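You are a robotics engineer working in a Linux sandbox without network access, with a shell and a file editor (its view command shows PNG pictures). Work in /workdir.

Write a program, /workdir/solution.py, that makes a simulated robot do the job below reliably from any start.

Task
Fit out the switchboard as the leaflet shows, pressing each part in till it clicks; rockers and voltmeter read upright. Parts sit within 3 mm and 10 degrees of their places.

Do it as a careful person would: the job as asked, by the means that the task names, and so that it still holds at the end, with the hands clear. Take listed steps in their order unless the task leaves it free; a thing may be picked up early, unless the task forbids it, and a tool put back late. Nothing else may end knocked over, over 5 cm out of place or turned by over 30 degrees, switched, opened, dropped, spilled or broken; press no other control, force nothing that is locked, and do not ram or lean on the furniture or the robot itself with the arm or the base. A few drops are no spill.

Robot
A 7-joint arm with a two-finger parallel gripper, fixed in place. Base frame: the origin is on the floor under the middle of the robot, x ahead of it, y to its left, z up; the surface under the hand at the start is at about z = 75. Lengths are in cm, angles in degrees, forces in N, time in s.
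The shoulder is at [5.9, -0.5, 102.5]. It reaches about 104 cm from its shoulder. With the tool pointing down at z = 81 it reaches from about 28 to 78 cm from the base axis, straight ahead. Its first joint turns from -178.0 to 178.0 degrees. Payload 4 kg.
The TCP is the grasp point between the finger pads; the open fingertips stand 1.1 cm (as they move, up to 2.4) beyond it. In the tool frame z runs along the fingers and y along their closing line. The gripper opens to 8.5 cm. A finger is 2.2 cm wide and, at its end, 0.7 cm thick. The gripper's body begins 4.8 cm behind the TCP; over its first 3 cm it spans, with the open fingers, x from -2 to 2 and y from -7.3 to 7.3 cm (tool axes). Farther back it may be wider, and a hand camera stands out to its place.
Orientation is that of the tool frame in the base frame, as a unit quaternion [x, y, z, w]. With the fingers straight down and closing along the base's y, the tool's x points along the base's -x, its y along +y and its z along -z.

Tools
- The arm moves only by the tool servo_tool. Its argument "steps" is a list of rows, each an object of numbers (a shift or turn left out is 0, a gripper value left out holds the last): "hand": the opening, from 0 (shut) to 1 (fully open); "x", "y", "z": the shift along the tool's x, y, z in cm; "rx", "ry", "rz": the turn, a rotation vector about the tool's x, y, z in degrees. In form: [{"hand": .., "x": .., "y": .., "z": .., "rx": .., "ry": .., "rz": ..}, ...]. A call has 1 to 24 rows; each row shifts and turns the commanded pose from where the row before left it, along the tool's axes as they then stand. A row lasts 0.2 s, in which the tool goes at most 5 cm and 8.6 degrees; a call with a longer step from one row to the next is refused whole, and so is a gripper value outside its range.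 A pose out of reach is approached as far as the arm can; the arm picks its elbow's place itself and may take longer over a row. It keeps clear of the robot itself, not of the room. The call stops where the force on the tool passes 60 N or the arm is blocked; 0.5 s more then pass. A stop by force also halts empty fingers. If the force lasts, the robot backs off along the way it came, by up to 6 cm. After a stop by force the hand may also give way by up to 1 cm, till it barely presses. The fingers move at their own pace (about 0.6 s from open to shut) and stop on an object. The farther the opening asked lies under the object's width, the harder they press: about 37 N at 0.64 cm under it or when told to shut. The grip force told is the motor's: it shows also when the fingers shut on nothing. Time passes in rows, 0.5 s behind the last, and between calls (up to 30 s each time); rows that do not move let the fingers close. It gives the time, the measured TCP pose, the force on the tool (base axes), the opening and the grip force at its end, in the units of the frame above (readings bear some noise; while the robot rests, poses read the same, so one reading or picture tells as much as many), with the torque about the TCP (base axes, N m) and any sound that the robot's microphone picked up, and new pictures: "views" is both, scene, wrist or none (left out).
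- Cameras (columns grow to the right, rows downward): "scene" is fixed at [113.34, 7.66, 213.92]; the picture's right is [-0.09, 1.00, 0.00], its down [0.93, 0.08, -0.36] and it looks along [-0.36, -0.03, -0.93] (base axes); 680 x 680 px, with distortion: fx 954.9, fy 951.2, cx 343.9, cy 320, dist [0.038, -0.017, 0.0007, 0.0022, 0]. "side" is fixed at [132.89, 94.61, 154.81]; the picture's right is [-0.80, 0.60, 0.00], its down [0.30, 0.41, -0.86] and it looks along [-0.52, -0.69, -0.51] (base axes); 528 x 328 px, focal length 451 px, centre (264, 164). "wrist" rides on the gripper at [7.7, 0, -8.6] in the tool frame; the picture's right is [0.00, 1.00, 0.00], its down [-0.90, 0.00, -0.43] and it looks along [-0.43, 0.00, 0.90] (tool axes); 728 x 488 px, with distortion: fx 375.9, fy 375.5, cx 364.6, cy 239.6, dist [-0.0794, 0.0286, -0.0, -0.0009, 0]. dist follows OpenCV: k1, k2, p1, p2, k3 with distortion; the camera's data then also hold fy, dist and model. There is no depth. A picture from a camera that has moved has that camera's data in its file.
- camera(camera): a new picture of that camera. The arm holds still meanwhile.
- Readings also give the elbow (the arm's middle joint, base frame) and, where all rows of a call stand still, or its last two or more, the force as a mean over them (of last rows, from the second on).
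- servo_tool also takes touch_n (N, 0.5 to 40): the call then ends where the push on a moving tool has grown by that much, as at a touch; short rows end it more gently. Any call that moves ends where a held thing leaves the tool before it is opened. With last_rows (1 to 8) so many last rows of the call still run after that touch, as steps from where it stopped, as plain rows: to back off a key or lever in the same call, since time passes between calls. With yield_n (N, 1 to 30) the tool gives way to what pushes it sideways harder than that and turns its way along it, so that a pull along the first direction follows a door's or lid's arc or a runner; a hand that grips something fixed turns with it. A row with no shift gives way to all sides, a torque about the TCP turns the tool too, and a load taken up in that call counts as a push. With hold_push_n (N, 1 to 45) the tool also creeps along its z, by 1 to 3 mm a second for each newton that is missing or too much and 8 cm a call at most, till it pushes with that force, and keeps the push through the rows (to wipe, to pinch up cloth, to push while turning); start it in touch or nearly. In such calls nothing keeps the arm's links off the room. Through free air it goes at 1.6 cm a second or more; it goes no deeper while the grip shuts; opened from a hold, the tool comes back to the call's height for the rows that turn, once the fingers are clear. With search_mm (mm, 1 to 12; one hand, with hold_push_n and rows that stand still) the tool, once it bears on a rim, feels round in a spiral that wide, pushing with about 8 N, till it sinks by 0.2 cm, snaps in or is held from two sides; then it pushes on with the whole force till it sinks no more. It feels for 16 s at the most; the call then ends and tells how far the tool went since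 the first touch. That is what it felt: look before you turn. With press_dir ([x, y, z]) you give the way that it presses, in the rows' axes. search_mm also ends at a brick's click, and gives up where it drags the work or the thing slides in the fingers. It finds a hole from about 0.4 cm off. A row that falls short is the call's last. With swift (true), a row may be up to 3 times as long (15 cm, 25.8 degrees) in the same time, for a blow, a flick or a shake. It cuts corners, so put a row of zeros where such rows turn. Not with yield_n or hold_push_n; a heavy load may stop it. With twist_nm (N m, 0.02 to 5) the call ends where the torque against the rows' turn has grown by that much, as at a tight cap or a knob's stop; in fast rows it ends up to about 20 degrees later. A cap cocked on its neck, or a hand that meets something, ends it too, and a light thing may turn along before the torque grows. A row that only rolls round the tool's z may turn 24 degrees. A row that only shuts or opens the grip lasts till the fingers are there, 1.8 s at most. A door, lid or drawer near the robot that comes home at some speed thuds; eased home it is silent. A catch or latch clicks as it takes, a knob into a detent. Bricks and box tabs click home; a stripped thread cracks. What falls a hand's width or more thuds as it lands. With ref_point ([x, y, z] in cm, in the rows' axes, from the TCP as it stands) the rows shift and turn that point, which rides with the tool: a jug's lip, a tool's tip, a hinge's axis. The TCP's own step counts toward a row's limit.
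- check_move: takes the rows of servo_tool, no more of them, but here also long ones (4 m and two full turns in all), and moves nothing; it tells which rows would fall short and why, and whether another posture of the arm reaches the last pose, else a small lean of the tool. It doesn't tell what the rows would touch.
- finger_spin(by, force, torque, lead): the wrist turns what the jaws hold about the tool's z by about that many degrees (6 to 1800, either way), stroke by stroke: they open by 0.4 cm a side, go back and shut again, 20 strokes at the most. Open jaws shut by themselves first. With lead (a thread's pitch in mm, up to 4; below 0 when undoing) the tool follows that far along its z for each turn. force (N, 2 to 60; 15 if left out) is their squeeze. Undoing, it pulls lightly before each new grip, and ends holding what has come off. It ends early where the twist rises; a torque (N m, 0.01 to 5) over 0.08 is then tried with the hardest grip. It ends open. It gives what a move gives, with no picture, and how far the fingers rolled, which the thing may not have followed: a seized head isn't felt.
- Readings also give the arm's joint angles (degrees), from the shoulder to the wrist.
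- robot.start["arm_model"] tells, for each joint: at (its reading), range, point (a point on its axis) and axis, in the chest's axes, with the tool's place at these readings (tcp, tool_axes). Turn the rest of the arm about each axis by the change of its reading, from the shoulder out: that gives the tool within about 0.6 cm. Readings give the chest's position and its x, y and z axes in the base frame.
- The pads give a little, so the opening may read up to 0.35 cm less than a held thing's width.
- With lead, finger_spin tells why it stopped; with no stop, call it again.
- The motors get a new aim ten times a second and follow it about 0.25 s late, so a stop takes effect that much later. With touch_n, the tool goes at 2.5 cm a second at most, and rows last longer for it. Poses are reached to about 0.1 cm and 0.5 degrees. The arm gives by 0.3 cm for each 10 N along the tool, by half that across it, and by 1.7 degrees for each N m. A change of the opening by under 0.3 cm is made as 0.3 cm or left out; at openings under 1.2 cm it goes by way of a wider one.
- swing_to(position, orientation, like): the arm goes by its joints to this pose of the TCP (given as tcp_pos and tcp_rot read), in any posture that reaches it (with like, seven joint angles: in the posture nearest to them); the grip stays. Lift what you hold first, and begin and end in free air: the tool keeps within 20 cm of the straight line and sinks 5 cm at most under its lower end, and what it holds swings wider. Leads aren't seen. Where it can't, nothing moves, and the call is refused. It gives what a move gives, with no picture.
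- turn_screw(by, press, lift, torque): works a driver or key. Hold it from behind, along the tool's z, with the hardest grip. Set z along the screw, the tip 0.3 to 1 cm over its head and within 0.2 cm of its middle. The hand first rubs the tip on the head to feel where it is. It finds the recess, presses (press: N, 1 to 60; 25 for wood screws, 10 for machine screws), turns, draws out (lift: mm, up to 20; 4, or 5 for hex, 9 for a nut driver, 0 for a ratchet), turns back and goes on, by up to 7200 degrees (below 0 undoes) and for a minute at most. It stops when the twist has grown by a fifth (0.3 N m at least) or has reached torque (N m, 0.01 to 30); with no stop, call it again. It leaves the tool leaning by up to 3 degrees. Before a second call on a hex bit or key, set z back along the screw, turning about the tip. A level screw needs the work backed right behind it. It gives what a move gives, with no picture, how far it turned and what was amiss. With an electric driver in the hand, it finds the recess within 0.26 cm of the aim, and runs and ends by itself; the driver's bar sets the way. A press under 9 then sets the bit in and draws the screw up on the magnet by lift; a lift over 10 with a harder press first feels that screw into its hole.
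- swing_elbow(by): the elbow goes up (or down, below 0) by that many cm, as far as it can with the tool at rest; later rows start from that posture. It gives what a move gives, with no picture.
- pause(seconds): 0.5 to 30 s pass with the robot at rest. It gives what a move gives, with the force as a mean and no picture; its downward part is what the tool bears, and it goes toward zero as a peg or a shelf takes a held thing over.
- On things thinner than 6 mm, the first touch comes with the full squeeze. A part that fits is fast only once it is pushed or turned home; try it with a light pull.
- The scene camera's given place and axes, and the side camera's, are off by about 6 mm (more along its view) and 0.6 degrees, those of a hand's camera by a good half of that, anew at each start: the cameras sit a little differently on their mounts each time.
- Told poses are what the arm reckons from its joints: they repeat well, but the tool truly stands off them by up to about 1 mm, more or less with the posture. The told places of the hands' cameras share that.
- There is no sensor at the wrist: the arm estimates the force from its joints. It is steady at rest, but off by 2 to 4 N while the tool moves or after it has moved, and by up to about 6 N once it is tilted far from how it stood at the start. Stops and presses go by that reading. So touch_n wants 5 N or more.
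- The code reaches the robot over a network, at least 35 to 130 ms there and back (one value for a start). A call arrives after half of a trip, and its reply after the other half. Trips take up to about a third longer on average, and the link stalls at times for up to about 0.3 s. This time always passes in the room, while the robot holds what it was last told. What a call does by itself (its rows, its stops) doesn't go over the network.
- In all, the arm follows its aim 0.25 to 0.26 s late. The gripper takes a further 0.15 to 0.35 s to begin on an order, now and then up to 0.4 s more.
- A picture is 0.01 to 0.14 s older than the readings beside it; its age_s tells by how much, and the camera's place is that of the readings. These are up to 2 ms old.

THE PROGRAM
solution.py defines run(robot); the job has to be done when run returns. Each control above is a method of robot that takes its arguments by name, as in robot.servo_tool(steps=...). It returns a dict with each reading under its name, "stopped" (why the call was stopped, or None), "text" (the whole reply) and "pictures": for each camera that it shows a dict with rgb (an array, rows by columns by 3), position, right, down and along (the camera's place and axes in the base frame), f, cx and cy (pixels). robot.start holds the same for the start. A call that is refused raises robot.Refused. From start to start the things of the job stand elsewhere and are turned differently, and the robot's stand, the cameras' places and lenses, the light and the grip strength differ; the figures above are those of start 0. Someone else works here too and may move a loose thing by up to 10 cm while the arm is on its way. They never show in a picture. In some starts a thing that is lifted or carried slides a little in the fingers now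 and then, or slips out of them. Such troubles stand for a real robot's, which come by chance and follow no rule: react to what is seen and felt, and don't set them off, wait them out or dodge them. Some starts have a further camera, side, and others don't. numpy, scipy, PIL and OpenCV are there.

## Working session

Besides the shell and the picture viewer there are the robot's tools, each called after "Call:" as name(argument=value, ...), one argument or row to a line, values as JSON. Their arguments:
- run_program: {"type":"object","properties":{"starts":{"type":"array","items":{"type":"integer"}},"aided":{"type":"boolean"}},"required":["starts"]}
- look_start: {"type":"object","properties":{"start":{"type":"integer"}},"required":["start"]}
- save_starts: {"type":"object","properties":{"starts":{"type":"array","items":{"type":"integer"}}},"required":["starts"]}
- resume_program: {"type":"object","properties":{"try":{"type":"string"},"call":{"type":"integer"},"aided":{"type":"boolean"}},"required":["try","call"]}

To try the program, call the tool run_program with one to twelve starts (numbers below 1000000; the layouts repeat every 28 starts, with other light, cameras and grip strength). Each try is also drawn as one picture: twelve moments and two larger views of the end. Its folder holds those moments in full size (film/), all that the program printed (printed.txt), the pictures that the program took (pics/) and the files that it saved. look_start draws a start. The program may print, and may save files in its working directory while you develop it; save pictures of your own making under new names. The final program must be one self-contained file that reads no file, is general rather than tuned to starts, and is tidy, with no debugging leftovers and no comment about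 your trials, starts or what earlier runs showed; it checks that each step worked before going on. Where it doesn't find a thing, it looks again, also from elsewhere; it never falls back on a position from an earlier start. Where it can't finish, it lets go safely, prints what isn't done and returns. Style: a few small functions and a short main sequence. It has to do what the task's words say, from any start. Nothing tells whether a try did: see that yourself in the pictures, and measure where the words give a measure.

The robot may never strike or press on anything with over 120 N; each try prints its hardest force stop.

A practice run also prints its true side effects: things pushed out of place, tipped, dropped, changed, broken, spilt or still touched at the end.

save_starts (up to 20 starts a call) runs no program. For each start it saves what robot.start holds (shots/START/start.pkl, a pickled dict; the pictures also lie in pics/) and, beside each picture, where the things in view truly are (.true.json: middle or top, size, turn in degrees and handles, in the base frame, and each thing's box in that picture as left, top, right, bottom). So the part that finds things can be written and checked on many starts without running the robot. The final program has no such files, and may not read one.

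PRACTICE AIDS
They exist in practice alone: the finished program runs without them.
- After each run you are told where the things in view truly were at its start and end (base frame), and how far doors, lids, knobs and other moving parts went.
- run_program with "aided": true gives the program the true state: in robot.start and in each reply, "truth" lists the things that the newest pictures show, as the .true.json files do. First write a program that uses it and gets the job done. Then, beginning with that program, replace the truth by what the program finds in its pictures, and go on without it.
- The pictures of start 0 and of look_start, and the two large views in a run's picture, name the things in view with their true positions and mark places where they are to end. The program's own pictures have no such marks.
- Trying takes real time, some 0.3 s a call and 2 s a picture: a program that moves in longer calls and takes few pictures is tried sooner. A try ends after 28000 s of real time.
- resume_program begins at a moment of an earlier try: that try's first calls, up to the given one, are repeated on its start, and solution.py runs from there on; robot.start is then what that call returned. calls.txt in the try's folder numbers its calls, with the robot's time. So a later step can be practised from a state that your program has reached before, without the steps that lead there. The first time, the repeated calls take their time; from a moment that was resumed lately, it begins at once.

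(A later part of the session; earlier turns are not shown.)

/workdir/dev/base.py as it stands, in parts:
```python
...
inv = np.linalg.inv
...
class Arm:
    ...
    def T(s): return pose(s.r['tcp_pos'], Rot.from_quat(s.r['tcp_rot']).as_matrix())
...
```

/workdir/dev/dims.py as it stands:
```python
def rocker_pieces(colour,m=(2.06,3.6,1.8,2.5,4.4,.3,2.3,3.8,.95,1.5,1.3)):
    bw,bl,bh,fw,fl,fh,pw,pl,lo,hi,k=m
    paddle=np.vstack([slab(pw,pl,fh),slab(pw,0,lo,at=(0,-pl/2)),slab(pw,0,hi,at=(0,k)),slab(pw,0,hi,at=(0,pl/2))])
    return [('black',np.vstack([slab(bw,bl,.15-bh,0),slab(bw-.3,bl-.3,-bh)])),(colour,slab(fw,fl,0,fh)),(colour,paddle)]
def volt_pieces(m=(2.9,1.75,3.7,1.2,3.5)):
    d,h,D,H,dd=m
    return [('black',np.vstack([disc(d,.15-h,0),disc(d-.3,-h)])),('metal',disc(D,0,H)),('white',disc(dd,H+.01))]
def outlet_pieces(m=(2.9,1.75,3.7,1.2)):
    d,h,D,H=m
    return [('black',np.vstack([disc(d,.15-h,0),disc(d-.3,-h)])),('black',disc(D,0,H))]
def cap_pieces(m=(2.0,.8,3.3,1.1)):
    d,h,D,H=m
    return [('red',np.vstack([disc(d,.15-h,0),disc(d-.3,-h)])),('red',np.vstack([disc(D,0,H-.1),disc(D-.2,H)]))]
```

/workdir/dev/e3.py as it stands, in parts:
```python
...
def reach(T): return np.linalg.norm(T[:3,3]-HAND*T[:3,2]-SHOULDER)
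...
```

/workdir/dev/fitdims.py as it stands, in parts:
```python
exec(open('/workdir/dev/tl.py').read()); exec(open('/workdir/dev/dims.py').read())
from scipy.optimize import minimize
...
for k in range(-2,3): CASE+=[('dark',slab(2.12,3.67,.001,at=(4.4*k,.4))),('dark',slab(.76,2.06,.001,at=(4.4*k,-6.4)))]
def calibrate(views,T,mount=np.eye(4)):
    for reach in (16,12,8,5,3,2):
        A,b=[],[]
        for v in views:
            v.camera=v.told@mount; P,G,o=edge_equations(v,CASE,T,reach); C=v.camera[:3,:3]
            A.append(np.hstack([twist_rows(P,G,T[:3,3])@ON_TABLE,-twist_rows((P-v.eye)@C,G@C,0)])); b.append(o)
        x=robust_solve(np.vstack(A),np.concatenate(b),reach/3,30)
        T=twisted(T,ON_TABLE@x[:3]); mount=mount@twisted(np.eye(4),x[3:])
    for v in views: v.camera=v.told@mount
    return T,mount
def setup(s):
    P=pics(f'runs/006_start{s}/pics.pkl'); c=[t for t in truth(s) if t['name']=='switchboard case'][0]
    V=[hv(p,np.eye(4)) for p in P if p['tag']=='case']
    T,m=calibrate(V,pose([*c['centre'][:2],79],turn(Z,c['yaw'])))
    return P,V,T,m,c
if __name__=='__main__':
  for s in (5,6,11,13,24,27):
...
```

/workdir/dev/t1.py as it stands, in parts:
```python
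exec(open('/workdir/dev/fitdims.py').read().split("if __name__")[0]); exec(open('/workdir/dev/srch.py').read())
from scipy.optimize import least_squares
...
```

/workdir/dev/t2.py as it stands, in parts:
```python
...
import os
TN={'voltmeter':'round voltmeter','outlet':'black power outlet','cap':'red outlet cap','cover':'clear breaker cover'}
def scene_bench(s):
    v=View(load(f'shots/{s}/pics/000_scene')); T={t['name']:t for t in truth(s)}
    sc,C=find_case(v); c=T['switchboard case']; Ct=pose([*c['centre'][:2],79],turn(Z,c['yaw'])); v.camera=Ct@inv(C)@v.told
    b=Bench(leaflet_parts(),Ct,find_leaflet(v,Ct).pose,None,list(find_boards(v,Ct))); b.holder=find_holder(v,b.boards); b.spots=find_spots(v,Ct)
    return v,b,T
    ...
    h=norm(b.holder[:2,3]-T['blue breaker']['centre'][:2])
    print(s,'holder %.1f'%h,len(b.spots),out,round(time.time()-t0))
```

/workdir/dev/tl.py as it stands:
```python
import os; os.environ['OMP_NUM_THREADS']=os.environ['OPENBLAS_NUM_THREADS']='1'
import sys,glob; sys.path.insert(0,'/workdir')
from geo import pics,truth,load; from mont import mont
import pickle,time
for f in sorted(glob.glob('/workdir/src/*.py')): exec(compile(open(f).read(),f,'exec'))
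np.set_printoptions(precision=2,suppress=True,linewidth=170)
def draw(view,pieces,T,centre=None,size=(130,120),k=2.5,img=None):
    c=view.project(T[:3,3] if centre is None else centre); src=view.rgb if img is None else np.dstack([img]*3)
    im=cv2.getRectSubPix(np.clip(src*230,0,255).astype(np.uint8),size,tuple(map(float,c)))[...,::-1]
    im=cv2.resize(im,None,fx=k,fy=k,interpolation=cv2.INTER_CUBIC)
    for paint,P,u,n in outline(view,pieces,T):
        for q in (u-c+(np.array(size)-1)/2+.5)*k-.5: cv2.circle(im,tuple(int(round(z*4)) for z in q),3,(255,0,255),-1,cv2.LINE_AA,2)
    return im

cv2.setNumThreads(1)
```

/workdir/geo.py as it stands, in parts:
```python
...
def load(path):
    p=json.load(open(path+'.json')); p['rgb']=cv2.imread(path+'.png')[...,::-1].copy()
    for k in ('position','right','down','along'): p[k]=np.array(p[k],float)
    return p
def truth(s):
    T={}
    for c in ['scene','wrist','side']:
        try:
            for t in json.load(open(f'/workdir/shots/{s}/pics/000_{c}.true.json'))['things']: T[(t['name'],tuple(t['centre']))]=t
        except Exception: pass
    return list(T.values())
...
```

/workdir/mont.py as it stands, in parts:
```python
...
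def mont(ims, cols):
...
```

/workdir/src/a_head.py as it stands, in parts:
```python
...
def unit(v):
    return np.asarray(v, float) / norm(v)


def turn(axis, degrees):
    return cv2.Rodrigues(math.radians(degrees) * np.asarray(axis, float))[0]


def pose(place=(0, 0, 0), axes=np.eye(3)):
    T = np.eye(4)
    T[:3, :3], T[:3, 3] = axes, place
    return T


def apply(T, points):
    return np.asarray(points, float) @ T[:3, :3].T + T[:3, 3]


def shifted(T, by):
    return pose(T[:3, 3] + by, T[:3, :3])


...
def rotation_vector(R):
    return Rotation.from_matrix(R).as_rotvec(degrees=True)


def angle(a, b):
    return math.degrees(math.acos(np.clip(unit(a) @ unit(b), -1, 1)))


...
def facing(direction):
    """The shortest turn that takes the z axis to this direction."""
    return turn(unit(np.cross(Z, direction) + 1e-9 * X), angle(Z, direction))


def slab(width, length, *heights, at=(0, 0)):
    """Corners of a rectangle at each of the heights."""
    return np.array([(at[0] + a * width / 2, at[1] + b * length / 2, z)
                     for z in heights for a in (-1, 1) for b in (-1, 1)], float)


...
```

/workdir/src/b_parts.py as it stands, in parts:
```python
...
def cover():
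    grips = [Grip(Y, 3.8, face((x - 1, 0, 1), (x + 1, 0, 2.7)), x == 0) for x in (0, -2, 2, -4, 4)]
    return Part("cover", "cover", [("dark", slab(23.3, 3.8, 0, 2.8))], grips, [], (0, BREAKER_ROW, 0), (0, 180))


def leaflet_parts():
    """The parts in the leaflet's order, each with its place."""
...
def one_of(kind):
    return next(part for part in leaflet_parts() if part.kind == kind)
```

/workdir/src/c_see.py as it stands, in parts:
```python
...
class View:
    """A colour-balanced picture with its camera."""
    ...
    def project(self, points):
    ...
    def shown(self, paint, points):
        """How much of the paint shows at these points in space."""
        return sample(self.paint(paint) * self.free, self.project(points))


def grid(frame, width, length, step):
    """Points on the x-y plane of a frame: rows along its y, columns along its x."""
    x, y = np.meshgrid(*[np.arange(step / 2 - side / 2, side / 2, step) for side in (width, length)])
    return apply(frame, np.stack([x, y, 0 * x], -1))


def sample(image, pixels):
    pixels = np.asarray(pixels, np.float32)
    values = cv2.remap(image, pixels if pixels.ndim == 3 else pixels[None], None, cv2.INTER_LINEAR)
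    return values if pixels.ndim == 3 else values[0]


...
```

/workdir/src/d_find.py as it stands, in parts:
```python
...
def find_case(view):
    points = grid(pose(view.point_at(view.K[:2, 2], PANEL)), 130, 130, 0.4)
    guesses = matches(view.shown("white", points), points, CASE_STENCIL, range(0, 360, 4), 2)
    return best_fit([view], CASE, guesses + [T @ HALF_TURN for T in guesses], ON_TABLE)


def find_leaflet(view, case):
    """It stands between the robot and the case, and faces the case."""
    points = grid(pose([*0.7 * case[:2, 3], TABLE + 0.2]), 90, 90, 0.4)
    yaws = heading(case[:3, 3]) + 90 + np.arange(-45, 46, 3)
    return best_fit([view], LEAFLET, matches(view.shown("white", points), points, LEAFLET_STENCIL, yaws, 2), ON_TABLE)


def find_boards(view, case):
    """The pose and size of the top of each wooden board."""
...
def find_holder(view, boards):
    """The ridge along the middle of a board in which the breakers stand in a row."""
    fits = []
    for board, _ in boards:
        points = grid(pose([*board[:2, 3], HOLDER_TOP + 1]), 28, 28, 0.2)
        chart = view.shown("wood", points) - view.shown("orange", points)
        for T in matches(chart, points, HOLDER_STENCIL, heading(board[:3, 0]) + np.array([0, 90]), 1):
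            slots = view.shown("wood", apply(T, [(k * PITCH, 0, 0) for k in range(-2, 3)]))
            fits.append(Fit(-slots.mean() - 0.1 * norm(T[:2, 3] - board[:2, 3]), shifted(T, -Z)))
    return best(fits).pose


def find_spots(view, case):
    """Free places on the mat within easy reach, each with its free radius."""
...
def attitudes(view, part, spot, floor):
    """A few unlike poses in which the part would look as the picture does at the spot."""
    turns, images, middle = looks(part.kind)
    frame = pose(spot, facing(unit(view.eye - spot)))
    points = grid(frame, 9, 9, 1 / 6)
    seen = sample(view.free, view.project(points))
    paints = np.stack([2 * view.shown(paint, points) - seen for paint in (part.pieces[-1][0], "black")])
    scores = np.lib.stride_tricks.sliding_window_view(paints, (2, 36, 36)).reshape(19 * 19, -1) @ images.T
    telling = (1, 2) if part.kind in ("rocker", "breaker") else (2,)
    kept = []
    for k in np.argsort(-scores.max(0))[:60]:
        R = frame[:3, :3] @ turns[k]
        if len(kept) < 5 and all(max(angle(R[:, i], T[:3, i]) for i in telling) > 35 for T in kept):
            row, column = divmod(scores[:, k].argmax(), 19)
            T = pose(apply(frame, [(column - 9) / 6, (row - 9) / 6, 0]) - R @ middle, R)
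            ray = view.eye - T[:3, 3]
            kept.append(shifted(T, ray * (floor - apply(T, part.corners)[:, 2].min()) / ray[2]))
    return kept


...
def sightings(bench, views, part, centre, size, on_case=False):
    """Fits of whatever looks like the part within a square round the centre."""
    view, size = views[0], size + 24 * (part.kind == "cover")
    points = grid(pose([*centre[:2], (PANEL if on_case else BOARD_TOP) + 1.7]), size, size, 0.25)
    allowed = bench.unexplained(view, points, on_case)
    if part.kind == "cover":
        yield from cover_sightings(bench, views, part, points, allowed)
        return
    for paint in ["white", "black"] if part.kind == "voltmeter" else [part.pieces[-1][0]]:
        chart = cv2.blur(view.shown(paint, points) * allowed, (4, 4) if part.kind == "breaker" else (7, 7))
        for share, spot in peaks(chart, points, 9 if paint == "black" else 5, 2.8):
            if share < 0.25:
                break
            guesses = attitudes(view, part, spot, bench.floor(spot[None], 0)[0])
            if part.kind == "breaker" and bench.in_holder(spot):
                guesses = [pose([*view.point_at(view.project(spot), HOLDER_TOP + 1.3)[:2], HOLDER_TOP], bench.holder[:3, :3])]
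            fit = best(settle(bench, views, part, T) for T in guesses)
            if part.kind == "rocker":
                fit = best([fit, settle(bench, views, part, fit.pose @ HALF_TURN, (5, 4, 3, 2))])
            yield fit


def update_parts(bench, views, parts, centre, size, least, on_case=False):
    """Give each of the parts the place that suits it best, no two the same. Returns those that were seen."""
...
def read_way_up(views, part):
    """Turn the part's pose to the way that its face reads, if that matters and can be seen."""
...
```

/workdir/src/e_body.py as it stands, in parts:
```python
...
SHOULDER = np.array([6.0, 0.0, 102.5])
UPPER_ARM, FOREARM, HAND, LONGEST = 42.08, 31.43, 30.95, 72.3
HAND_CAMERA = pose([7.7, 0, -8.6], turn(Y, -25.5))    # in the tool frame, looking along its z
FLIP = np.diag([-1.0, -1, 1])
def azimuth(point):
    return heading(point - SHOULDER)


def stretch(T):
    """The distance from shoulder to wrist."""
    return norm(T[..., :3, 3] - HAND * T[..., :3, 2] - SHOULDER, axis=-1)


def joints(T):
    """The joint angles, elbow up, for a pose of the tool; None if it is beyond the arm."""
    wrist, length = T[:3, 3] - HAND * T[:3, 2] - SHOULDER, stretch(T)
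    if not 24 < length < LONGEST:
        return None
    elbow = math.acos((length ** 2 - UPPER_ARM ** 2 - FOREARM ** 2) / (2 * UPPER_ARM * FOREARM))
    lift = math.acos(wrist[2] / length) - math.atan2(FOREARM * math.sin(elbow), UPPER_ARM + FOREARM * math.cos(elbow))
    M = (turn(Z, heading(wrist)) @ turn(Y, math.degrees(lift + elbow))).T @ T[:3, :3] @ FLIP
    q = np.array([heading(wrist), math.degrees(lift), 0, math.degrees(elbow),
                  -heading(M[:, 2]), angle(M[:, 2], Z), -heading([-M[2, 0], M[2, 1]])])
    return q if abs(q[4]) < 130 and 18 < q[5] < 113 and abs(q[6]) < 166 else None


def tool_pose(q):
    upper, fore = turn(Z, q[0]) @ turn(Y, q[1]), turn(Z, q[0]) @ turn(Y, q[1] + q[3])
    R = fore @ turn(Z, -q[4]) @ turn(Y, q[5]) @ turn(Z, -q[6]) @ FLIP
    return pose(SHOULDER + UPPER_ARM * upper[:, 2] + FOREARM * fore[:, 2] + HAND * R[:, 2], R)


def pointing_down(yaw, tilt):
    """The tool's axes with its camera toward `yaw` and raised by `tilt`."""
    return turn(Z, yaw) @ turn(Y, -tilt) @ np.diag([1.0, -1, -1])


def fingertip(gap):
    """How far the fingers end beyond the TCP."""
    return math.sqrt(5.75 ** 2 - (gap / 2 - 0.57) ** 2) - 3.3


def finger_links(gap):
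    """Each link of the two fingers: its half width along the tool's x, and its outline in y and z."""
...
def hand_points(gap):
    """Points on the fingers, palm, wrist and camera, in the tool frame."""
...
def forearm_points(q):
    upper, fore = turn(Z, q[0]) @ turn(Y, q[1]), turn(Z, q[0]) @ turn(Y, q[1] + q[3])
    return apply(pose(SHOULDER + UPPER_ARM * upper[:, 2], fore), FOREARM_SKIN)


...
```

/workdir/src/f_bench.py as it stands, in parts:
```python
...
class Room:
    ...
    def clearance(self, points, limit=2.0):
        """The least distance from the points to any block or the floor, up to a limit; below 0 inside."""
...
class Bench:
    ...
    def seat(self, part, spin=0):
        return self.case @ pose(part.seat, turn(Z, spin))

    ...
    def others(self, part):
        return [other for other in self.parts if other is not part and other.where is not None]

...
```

```bash
cd /workdir && python - <<'E'
s=open('src/d_find.py').read()
s=s.replace('''        chart = cv2.blur(view.shown(paint, points) * allowed, (4, 4) if part.kind == "breaker" else (7, 7))
''','''        chart = view.shown(paint, points) * allowed
        chart = cv2.blur(chart, (4, 4) if part.kind == "breaker" else (7, 7)) - 1.3 * cv2.blur(chart, (45, 45))
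''').replace("if share < 0.25:","if share < 0.15:")
open('src/d_find.py','w').write(s)
E
cat > src/g_plan.py <<'E'


# ---------------------------------------------------------------- planning

HOVER = 3.0    # how far from its end a careful approach begins
Holds = namedtuple("Holds", "poses widths merits firm")    # each pose is the tool's in the part's frame
Move = namedtuple("Move", "hold width opening goal final")


@lru_cache(maxsize=None)
def holds(kind):
    """All the ways in which the fingers can sit on a part."""
    rows = []
    for grip in one_of(kind).grips:
        middle = grip.zone.mean(0)
        for y, tilt in itertools.product((grip.axis, -grip.axis), np.arange(0, 360, 7.5)):
            z = turn(y, tilt) @ (X if y[2] else -Z)
            R = np.column_stack([np.cross(y, z), y, z])
            across, _, along = ((grip.zone - middle) @ R).T
            for bite, aside in itertools.product((0.05, 0.3, 0.55, 0.8, 1.1), (0, -0.5, 0.5)):
                share = np.mean((abs(across - aside) < 1.1) & (along < bite))
                if share > 0.4:
                    hold = pose(middle + R @ [aside, 0, bite - fingertip(grip.width)], R)
                    rows.append((hold, grip.width, share - 0.3 * abs(aside) - 0.04 * norm(middle[:2]), grip.firm))
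    return Holds(*map(np.array, zip(*rows)))


def tilt_of(tools):
    return np.degrees(np.arccos(np.clip(-tools[..., 2, 2], -1, 1)))


def strain(tools):
    """A penalty for poses near or beyond the end of the arm's reach."""
    length = np.maximum(stretch(tools), stretch(tools + HOVER * pose(Z, 0 * FLIP) * np.eye(4)[:, 2:3]))
    return np.where(length < LONGEST, 0.04 * np.maximum(length - 68, 0), np.inf)


def raised(tool, by):
    """The tool lifted, as nearly straight up as the pads can slide."""
    return shifted(tool, by * unit(Z - tool[2, 1] * tool[:3, 1]))


def awkwardness(room, tool, width, opening):
    """A penalty for gripping or letting go at this pose; infinite if it can't be done."""
    q, above = joints(tool), raised(tool, HOVER)
    if q is None or joints(above) is None:
        return math.inf
    shut, apart = hand_points(round(width, 1)), hand_points(round(opening, 1))
    points = [apply(tool, shut), apply(tool, apart), apply(raised(tool, 1.2), apart), apply(above, apart), forearm_points(q)]
    clear = room.clearance(np.vstack(points), 0.7)
    return 1.2 * (0.7 - clear) + (abs(q[4]) + abs(q[6])) / 1500 if clear > 0.12 else math.inf


def approach(room, tool, width):
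    """The penalty for taking a part at this pose, and the opening to come down with."""
    roomy = awkwardness(room, tool, width, width + 1.5)
    if roomy < 0.45 or joints(tool) is None:
        return roomy, width + 1.5
    return min((roomy, width + 1.5), (awkwardness(room, tool, width, width + 0.8) + 0.3, width + 0.8))


def best_first(merits, penalty, patience=2500):
    """Indices by falling merit less penalty; a penalty is worked out only when it matters."""
    order = np.argsort(-merits, axis=None)[:np.isfinite(merits).sum()]
    judged, tried = [], 0
    for index in zip(*np.unravel_index(order, merits.shape)):
        while judged and judged[0][0] <= -merits[index]:
            yield heapq.heappop(judged)[1]
        cost = penalty(*index)
        if cost < math.inf:
            heapq.heappush(judged, (cost - merits[index], index))
        tried += 1
        if tried > patience * merits.shape[-1]:
            break
    yield from (index for _, index in sorted(judged))


def pickings(room, part, where):
    """The merit of each hold where the part now is, and a function for its penalty and opening."""
    options = holds(part.kind)
    tools = where @ options.poses
    merits = options.merits - strain(tools) - 0.004 * tilt_of(tools) - np.where(tilt_of(tools) < 62, 0, np.inf)
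    return merits, lru_cache(maxsize=None)(lambda i: approach(room, tools[i], options.widths[i]))


def move_to_seat(bench, room, part, where):
    """The best way to take the part and press it in with the same hold, if there is one."""
    options, (merits, picking) = holds(part.kind), pickings(room, part, where)
    seats = np.array([bench.seat(part, spin) for spin in part.spins])
    tools = seats @ options.poses[:, None]
    usable = options.firm[:, None] & (tilt_of(tools) < (65 if part.kind == "breaker" else 38))
    merits = np.where(usable, merits[:, None] - strain(tools) - 0.01 * tilt_of(tools), -np.inf)

    def penalty(i, k):
        width = options.widths[i]
        return picking(i)[0] + (picking(i)[0] < math.inf and awkwardness(room, tools[i, k], width, width + 0.8))

    for i, k in best_first(merits, penalty):
        return Move(options.poses[i], options.widths[i], picking(i)[1], seats[k], True)
    return None


def resting_places(bench, room, part, hold, width, up):
    """Poses on the mat, handiest first, where the held part can be let go with `up` pointing up."""
    attitude = pose(axes=facing(up).T) @ pose(-part.middle)
    attitude[2, 3] -= apply(attitude, part.corners)[:, 2].min()
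    needed = 3.5 + norm(part.corners - part.middle, axis=1).max()
    spots = [spot for spot, free in bench.spots if free > min(needed, 13.5)
             and all(norm(other.centre - spot) > needed + 3 for other in bench.others(part))]
    if not spots:
        return
    goals = np.array([[pose(spot, turn(Z, yaw)) @ attitude for yaw in range(0, 360, 15)] for spot in spots])
    merits = -strain(goals @ hold) - 0.02 * np.arange(len(spots))[:, None] - 0.006 * abs(stretch(goals @ hold) - 54)
    for index in best_first(merits, lambda *index: awkwardness(room, goals[index] @ hold, width, width + 1.2)):
        yield goals[index]


def move_to_mat(bench, room, part, where, ups, next_move):
    """The best way to set the part on the mat with one of `ups` pointing up, so that `next_move` is possible."""
    options, (merits, picking), ups = holds(part.kind), pickings(room, part, where), np.array(ups)
    level = abs(options.poses[:, :3, 1] @ ups.T)
    tilts = np.degrees(np.arccos(np.clip(-options.poses[:, :3, 2] @ ups.T, -1, 1)))
    merits = np.where((level < 0.2) & (tilts < 72), merits[:, None] - level - 0.006 * tilts, -np.inf)

    def penalty(i, k):
        lowest = (apply(options.poses[i], hand_points(round(options.widths[i], 1))) @ ups[k]).min()
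        clear = lowest - (part.corners @ ups[k]).min()
        return picking(i)[0] + max(0, 0.8 - clear) if clear > 0.25 else math.inf

    for i, k in itertools.islice(best_first(merits, penalty), 6):
        hold, width = options.poses[i], options.widths[i]
        for goal in itertools.islice(resting_places(bench, room, part, hold, width, ups[k]), 0, 40, 5):
            if next_move(goal):
                return Move(hold, width, picking(i)[1], goal, False)
    return None


def plan(bench, part):
    """The next move: into the seat; else upright onto the mat; else onto the mat on its side."""
    room = bench.room(part)

    def seat_it(where):
        return move_to_seat(bench, room, part, where)

    def stand_it(where):
        return move_to_mat(bench, room, part, where, [Z], seat_it)

    return ((part.readable and seat_it(part.where)) or stand_it(part.where)
            or (part.lying and move_to_mat(bench, room, part, part.where, part.lying, stand_it)))


def viewpoint(room, target, distance, aside, yaw=0):
    """A free pose of the tool with its camera over the target, looking down as nearly as the arm allows."""
    for tilt, swing in itertools.product((25, 33, 41, 49, 57, 12, 0), (0, 30, -30, 60, -60)):
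        camera = pose(target, pointing_down(azimuth(target) + yaw + swing, tilt)) @ pose(axes=HAND_CAMERA[:3, :3])
        tool = camera @ pose([-0.13 * distance, aside, -distance]) @ inv(HAND_CAMERA)
        q = joints(tool)
        if q is not None and stretch(tool) < LONGEST - 1 and room.clearance(body_points(q, 8.5)) > 1.5:
            return tool
    return None


def body_points(q, gap, load=()):
    return np.vstack([apply(tool_pose(q), np.vstack([hand_points(round(gap, 1)), *load])), forearm_points(q)])


def lifted(tool, height):
    """The tool at no less than this height, drawn in as far as the arm's reach needs."""
    tool = shifted(tool, max(height - tool[2, 3], 0) * Z)
    while stretch(tool) > LONGEST - 0.01:
        tool = shifted(tool, -0.3 * turn(Z, azimuth(tool[:3, 3])) @ X)
    return tool


def route(room, start, end, gap, load):
    """Poses that lead from start to end: up, across by the joints, and down, no higher than needed."""
    for rise in (0, 2, 4, 7, 11, 16, 22, 30):
        height = min(start[2, 3], end[2, 3]) + rise
        qs = [joints(lifted(tool, height), slack=8) for tool in (start, end)]
        if qs[0] is None or qs[1] is None:
            continue
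        across = np.linspace(*qs, 2 + int(abs(qs[1] - qs[0]).max() / 3))
        if all(room.clearance(body_points(q, gap, load)) > 1 for q in across):
            return [tool_pose(q) for q in across] + [end]
    return None
E
python - <<'E'
s=open('src/e_body.py').read()
s=s.replace('def joints(T):','def joints(T, slack=0):').replace('return q if abs(q[4]) < 130 and 18 < q[5] < 113 and abs(q[6]) < 166 else None','return q if (abs(q[4:] - [0, 65, 0]) < np.array([130, 46, 164]) + slack).all() else None')
open('src/e_body.py','w').write(s)
s=open('src/g_plan.py').read()
s=s.replace("stretch(tools + HOVER * pose(Z, 0 * FLIP) * np.eye(4)[:, 2:3])","stretch(pose(HOVER * Z) @ tools)")
open('src/g_plan.py','w').write(s)
E
cat > src/h_arm.py <<'E'


# ---------------------------------------------------------------- moving and looking

class Setback(Exception):
    """A step did not work out."""


def rows_along(start, path, step):
    """Rows for servo_tool that follow the path's poses in even steps, each with the pose it ends at."""
    poses, lengths = [start, *path], [0]
    for a, b in zip(poses, poses[1:]):
        way = inv(a) @ b
        lengths.append(lengths[-1] + max(norm(way[:3, 3]) / step, norm(rotation_vector(way[:3, :3])) / 7.5, 1e-6))
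    for length in np.linspace(0, lengths[-1], 1 + math.ceil(lengths[-1]))[1:]:
        k = min(np.searchsorted(lengths, length), len(path))
        way, share = inv(poses[k - 1]) @ poses[k], (length - lengths[k - 1]) / (lengths[k] - lengths[k - 1])
        yield poses[k - 1] @ pose(share * way[:3, 3], turn(rotation_vector(way[:3, :3]), share))


def row(a, b):
    way = inv(a) @ b
    return dict(zip(("x", "y", "z", "rx", "ry", "rz"), map(float, [*way[:3, 3], *rotation_vector(way[:3, :3])])))


class Arm:
    """The robot, its latest readings and how its two cameras truly sit."""

    def __init__(self, robot):
        self.robot, self.reply = robot, robot.start
        self.mounts = {"wrist": np.eye(4), "scene": np.eye(4)}
        self.load = []    # the corners of what is held, in the tool frame
        self.clicked = False

    @property
    def tool(self):
        return pose(self.reply["tcp_pos"], Rotation.from_quat(self.reply["tcp_rot"]).as_matrix())

    @property
    def gap(self):
        return float(np.clip(self.reply["finger_gap"], 0, 8.5))

    def servo(self, steps, **options):
        self.reply = self.robot.servo_tool(steps=steps, **options)
        self.clicked |= "snap" in self.reply["text"]

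    def grip(self, gap):
        self.servo([{"hand": float(np.clip(gap / 8.5, 0, 1))}])

    def follow(self, path, step=4.2, **options):
        """Go through the poses; False if the arm was stopped on the way."""
        stops = list(stops_along(self.tool, path, step))
        for first in range(0, len(stops), 24):
            leg = stops[first:first + 24]
            self.servo([row(a, b) for a, b in zip([self.tool] + leg, leg)], **options)
            if self.reply["stopped"]:
                return False
        return True

    def go(self, bench, end, held=None):
        """Travel to a pose, well above the parts and round the leaflet."""
        path = route(bench.room(held, floor=PANEL + 0.5), self.tool, end, self.gap, self.load)
        if path is None:
            raise Setback("no free way")
        if not self.follow(path):
            raise Setback(f"stopped on the way: {self.reply['stopped']}")

    def feel_to(self, end, force=7):
        """Go gently to a pose, or till something bears; returns how far short of it the tool is."""
        for _ in range(4):
            before = self.tool
            arrived = self.follow([end], step=0.5, touch_n=force)
            short = norm(self.tool[:3, 3] - end[:3, 3])
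            if arrived or self.clicked or short < 0.3 or norm(self.tool[:3, 3] - before[:3, 3]) < 0.3:
                break
        return short

    def press(self, force, search):
        down = self.tool[:3, :3].T @ -Z
        self.servo([{}] * 5, hold_push_n=force, search_mm=search, press_dir=down.tolist())

    def view(self, camera="wrist"):
        view = View(self.robot.camera(camera=camera)["pictures"][camera], self.mounts[camera])
        hide_robot(view, camera, self.tool, self.gap, np.array(self.reply["elbow"]))
        return view


def hide_robot(view, camera, tool, gap, elbow):
    """Mark the parts of a picture that the robot itself fills."""
    if camera == "wrist":
        view.free[round(0.9 * len(view.free)):] = 0
        for half, line in finger_links(gap):
            view.cover(view.free, apply(tool, [(x, y, z) for x in (-half, half) for y, z in line]), 0, 4)
        return
    cube, wrist = slab(11, 11, -5.5, 5.5), tool[:3, 3] - HAND * tool[:3, 2]
    view.cover(view.free, apply(tool, hand_points(8.5)), 0, 12)
    for a, b in ((SHOULDER, elbow), (elbow, wrist)):
        view.cover(view.free, np.vstack([a + cube, b + cube]), 0, 12)
E
sed -i 's/def rows_along/def stops_along/; s/"""Rows for servo_tool that follow the path.s poses in even steps, each with the pose it ends at."""/"""Poses along a path, evenly spaced and no farther apart than one row may go."""/' src/h_arm.py
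python - <<'E'
s=open('/workdir/dev/t2.py').read()
s=s.replace("; T={t['name']","; d=pickle.load(open(f'shots/{s}/start.pkl','rb')); a=Arm(type('R',(),{'start':d})); hide_robot(v,'scene',a.tool,8.5,np.array(d['elbow'])); T={t['name']")
s=s.replace("print(s,'holder %.1f'%h,len(b.spots),out,round(time.time()-t0))","l=T.get('switchboard leaflet'); le=apply(inv(b.leaflet),l['centre'])[:2]-[0,9.45] if l else np.zeros(2)\n    if out or h>.8 or norm(le)>.7: print(s,'holder %.1f'%h,le,len(b.spots),out,flush=True)")
open('/workdir/dev/t2.py','w').write(s)
E
(timeout 500 python dev/t2.py 0 2 > /tmp/o0 2>&1 &) ; timeout 500 python dev/t2.py 1 2 > /tmp/o1 2>&1; sleep 15; sort -n /tmp/o0 /tmp/o1
```

```text
0 holder 0.2 [-0.11 -0.08] 16 ['voltmeter:10.7', 'white rocker:13.7']
1 holder 0.3 [ 0.05 -0.06] 16 ['voltmeter:10.8', 'white rocker:11.7']
3 holder 0.2 [-0.38  0.14] 16 ['orange breaker:4.6', 'red breaker:31.5', 'cover:3.3']
4 holder 0.5 [-2.36 28.83] 16 ['yellow rocker:none', 'orange breaker:58.9', 'orange breaker:none', 'red breaker:38.3', 'red breaker:35.3', 'blue breaker:40.7', 'cover:none']
5 holder 0.5 [-0.28  0.04] 16 ['orange breaker:4.8', 'red breaker:30.6']
6 holder 0.2 [ 0.03 -0.  ] 16 ['white rocker:96.0']
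8 holder 0.6 [-0.51 -0.17] 16 ['red breaker:none']
11 holder 0.2 [0.15 0.37] 16 ['outlet:22.0', 'green rocker:none', 'blue rocker:none']
12 holder 0.3 [ 0.08 -0.05] 16 ['yellow rocker:none', 'orange breaker:41.3']
15 holder 0.2 [-0.2 -0.1] 16 ['orange breaker:1.5']
16 holder 0.2 [ 0.29 -0.08] 16 ['yellow rocker:none', 'orange breaker:60.0']
19 holder 0.2 [0.18 0.05] 16 ['voltmeter:5.6', 'white rocker:59.7', 'yellow rocker:none', 'orange breaker:59.8']
22 holder 0.3 [0.29 0.16] 16 ['voltmeter:9.5', 'green rocker:none']
23 holder 0.1 [-0.04  0.01] 16 ['voltmeter:6.7', 'white rocker:21.6']
25 holder 0.2 [0.14 0.07] 16 ['cover:4.5']
26 holder 0.4 [-0.14 -0.12] 16 ['red breaker:32.7']
27 holder 0.6 [0. 0.] 16 ['voltmeter:8.9', 'white rocker:8.4', 'cover:none']
29 holder 0.4 [ 0.19 -0.26] 16 ['voltmeter:2.4', 'orange breaker:41.8']
30 holder 0.2 [ 0.07 -0.25] 16 ['voltmeter:65.3']
31 holder 0.5 [-0.37 -0.41] 16 ['yellow rocker:none', 'orange breaker:57.3']
33 holder 0.1 [-0.18  0.14] 16 ['voltmeter:27.7', 'white rocker:26.8']
34 holder 0.1 [-0.15 -0.18] 16 ['outlet:21.9', 'red rocker:none']
36 holder 0.2 [ 9.75 34.48] 16 ['voltmeter:55.8', 'outlet:74.0', 'cap:none', 'white rocker:39.8', 'blue rocker:none', 'red rocker:40.2', 'yellow rocker:none']
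47 holder 0.3 [0.26 0.06] 16 ['voltmeter:75.5']
49 holder 0.0 [ 0.17 -0.02] 16 ['voltmeter:21.8', 'white rocker:18.4', 'yellow rocker:none', 'orange breaker:61.6', 'red breaker:34.5']
50 holder 0.2 [-0.01  0.14] 16 ['voltmeter:24.3', 'white rocker:17.8', 'red rocker:none', 'orange breaker:49.3']
52 holder 0.2 [0. 0.] 16 ['orange breaker:60.8']
53 holder 0.1 [0. 0.] 16 ['voltmeter:10.7', 'white rocker:17.3']
54 holder 0.2 [0.07 0.22] 16 ['orange breaker:4.2', 'red breaker:31.9', 'red breaker:92.1']
61 holder 0.1 [-0.19  0.04] 16 ['voltmeter:27.5', 'white rocker:27.0']
66 holder 0.2 [-0.13  0.05] 16 ['voltmeter:9.4']
69 holder 0.2 [ 0.13 -0.2 ] 16 ['voltmeter:21.7']
83 holder 0.3 [0. 0.] 16 ['voltmeter:8.8', 'white rocker:21.7', 'red rocker:none', 'yellow rocker:none', 'orange breaker:42.0']
```

```bash
cd /workdir && cat > dev/t3.py <<'E'
exec(open('/workdir/dev/tl.py').read())
def hv(p,mount):
    v=View(p,mount); hide_robot(v,'wrist',p['tool'],p['gap'],None); return v
exec('def calibrate'+open('dev/fitdims.py').read().split('def calibrate')[1].split('if __name__')[0])
TN={'voltmeter':'round voltmeter','outlet':'black power outlet','cap':'red outlet cap','cover':'clear breaker cover'}
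def mkbench(s):
    P,V,C,m,c=setup(s); ps=[p for p in P if p['tag']=='scene'][0]; sv=View(ps); _,Cs=find_case(sv); sv.camera=C@inv(Cs)@sv.told
    b=Bench(leaflet_parts(),C,find_leaflet(sv,C)[1],None,list(find_boards(sv,C))); b.holder=find_holder(sv,b.boards); b.spots=find_spots(sv,C)
    return P,m,sv,b
def err(part,TR):
    ts=[t for t in TR if t['name']==TN.get(part.name,part.name)]
    if part.where is None: return 'none'
    if not ts: return 'no truth'
    t=min(ts,key=lambda t:norm(part.centre-t['centre'])); return f"{norm(part.centre-t['centre']):.2f}/{angle(part.where[:3,2],Z)-t['tilt']:.0f}"
if __name__=='__main__':
  for s in (5,6,11,13,24,27):
    P,m,sv,b=mkbench(s); t0=time.time()
    for tag in ('survey','survey2'):
        ps=[p for p in P if p['tag']==tag]; vs=[hv(p,m) for p in ps]
        c=min((T[:3,3] for T,_ in b.boards),key=lambda c:norm(c-vs[0].eye))
        update_parts(b,vs,b.parts,c,40,.45)
    TR=ps[0]['truth']+truth(s)
    print(s,'survey',[err(p,TR) for p in b.parts],round(time.time()-t0))
    out=[]
    for part in b.parts[:8]+[b.parts[8],b.parts[-1]]:
        n=TN.get(part.name,part.name); tag={'breaker':'breakers','cover':'cover'}.get(part.kind,n)
        ps=[p for p in P if p['tag']==tag]
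        if tag=='cover': ps=[p for p in P if p['tag']=='survey2']+ps
        vs=[hv(p,m) for p in ps]; TR=ps[0]['truth']+truth(s); c=np.array([t for t in TR if t['name']==n][0]['centre'])
        near=[p for p in b.parts if p.where is None or norm(p.centre-c)<22 and (p.kind!='cover' or part is p)]
        seen=update_parts(b,vs,near,c,20,.5); read_way_up(vs,part) if part in seen else None
        out.append(err(part,TR)+('' if part in seen else '!')+'r'*part.readable)
        bad=[(p.name,err(p,TR)) for p in seen if float(err(p,TR).split('/')[0].replace('no truth','0'))>.45]
        if bad: print('   at',n,bad)
    print('  close',out,round(time.time()-t0))
    pickle.dump([(p.where,p.readable) for p in b.parts],open(f'/tmp/where{s}.pkl','wb'))
E
timeout 550 python dev/t3.py
```

```text
5 survey ['0.16/0', '0.73/33', '0.20/0', '0.32/-4', '0.24/0', '0.19/0', '0.30/-2', '0.20/-4', '0.79/0', '0.74/0', '0.19/0', '0.09/0', '0.12/0', '0.16/6'] 13
   at orange breaker [('orange breaker', '0.68/0')]
  close ['0.14/0', '0.23/0r', '0.22/0r', '0.24/-0', '0.22/0', '0.12/0', '0.24/-2', '0.15/0', '0.12/0r', '0.11/0r'] 28
6 survey ['0.08/0', '0.16/0', '0.73/147', '0.10/-5', '0.23/-4', '0.12/-0', '0.07/-8', '0.14/0', '0.11/0', 'none', '0.09/0', 'none', 'none', '0.12/2'] 9
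   at red rocker [('blue rocker', '0.65/-28'), ('white rocker', '29.47/-53')]
  close ['0.08/0!r', '0.16/0!r', '0.22/0r', '0.10/-5!r', '0.07/-0', '0.10/-0', '0.18/-13', '0.05/0', '0.11/0!r', '0.06/-2r'] 24
11 survey ['none', 'none', 'none', 'none', 'none', 'none', 'none', 'none', '0.10/0', '0.14/0', '0.12/0', '0.10/0', '0.19/0', '0.12/5'] 6
   at blue rocker [('white rocker', '32.27/-0')]
  close ['none!r', 'none!r', 'none!r', '0.29/-0', 'none!r', '0.21/0', 'none!r', '0.23/0', '0.16/0r', '0.23/0r'] 15
13 survey ['0.23/0', '0.20/0', '0.20/0', '0.17/-0', '0.17/0', '0.18/-2', '0.16/0', '0.17/-4', '0.12/0', '0.16/0', '0.14/0', '0.14/0', '1.01/0', '0.28/7'] 13
   at black power outlet [('cap', '0.70/178')]
   at red outlet cap [('outlet', '0.53/25')]
   at green rocker [('yellow rocker', '1.27/79'), ('outlet', '1.10/156')]
   at red rocker [('outlet', '0.60/36')]
   at orange breaker [('blue breaker', '0.50/0')]
   at clear breaker cover [('cover', '3.33/0')]
  close ['0.17/0r', '0.19/0r', '0.20/0r', '0.22/0', '0.06/-3', '0.12/-3r', '0.16/-0', '0.21/-3r', '0.14/0r', '3.33/0r'] 33
24 survey ['0.23/0', '0.19/-1', '0.02/0', '0.11/0', '0.10/-0', '0.12/-0', '0.03/-0', '0.07/-0', '0.07/0', '0.12/0', '0.09/0', '0.09/0', '0.18/0', '0.10/0'] 10
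  close ['0.14/0r', '0.26/-1r', '0.15/0r', '0.08/0', '0.08/-0', '0.09/-4', '0.04/-0', '0.07/0', '0.07/0r', '0.12/0r'] 26
27 survey ['0.13/0', '0.62/34', '0.74/177', '0.20/0', '0.36/-16', '0.10/-4', '0.10/0', '0.06/0', '0.10/0', '0.10/0', '0.07/0', '0.08/0', '0.10/0', '32.06/-18'] 10
   at round voltmeter [('white rocker', '0.49/-22')]
   at red outlet cap [('cap', '0.62/142')]
   at orange breaker [('blue breaker', '0.55/0')]
  close ['0.42/0r', '0.23/0r', '0.62/142r', '0.10/0r', '0.18/0', '0.12/-7', '0.12/0', '0.08/0', '0.07/0r', '32.06/-18!r'] 31
```

```bash
cd /workdir && python - <<'E'
s=open('src/d_find.py').read()
s=s.replace('''    kept = []
    for k in np.argsort(-scores.max(0))[:60]:
''','''    ranked, kept = np.argsort(-scores.max(0)), []
    upright = ranked[turns[ranked, :, 2] @ frame[2, :3] > 0.94]
    for k in [upright[0], *ranked[:60]]:
''').replace("if len(kept) < 5 and all(max(angle(R[:, i], T[:3, i]) for i in telling) > 35","if len(kept) < 6 and all(max(angle(R[:, i], T[:3, i]) for i in telling) > 30")
open('src/d_find.py','w').write(s)
s=open('dev/t3.py').read()
s=s.replace("ps=[p for p in P if p['tag']=='scene'][0]; sv=View(ps);","sv=View(load(f'shots/{s}/pics/000_scene')); d=pickle.load(open(f'shots/{s}/start.pkl','rb')); a=Arm(type('R',(),{'start':d})); hide_robot(sv,'scene',a.tool,8.5,np.array(d['elbow']));")
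open('dev/t3.py','w').write(s)
E
cat > /tmp/m.py <<'E'
exec(open('/workdir/dev/t3.py').read().split("if __name__=='__main__'")[0])
ims=[]
for s in (13,27,6):
    P,m,sv,b=mkbench(s); t=[t for t in truth(s) if 'cover' in t['name']][0]
    pts=grid(pose(t['centre'],turn(Z,t['yaw'])),36,16,.1)
    for p in [p for p in P if p['tag'] in('cover','survey2')]:
        v=hv(p,m); ims.append(np.vstack([np.clip(sample(v.rgb,v.project(pts))*255,0,255).astype(np.uint8)[...,::-1],np.dstack([(v.shown('clear',pts)*255).astype(np.uint8)]*3)]))
cv2.imwrite('v/c.png',mont(ims,4))
E
python /tmp/m.py
```

```text
(no output)
```

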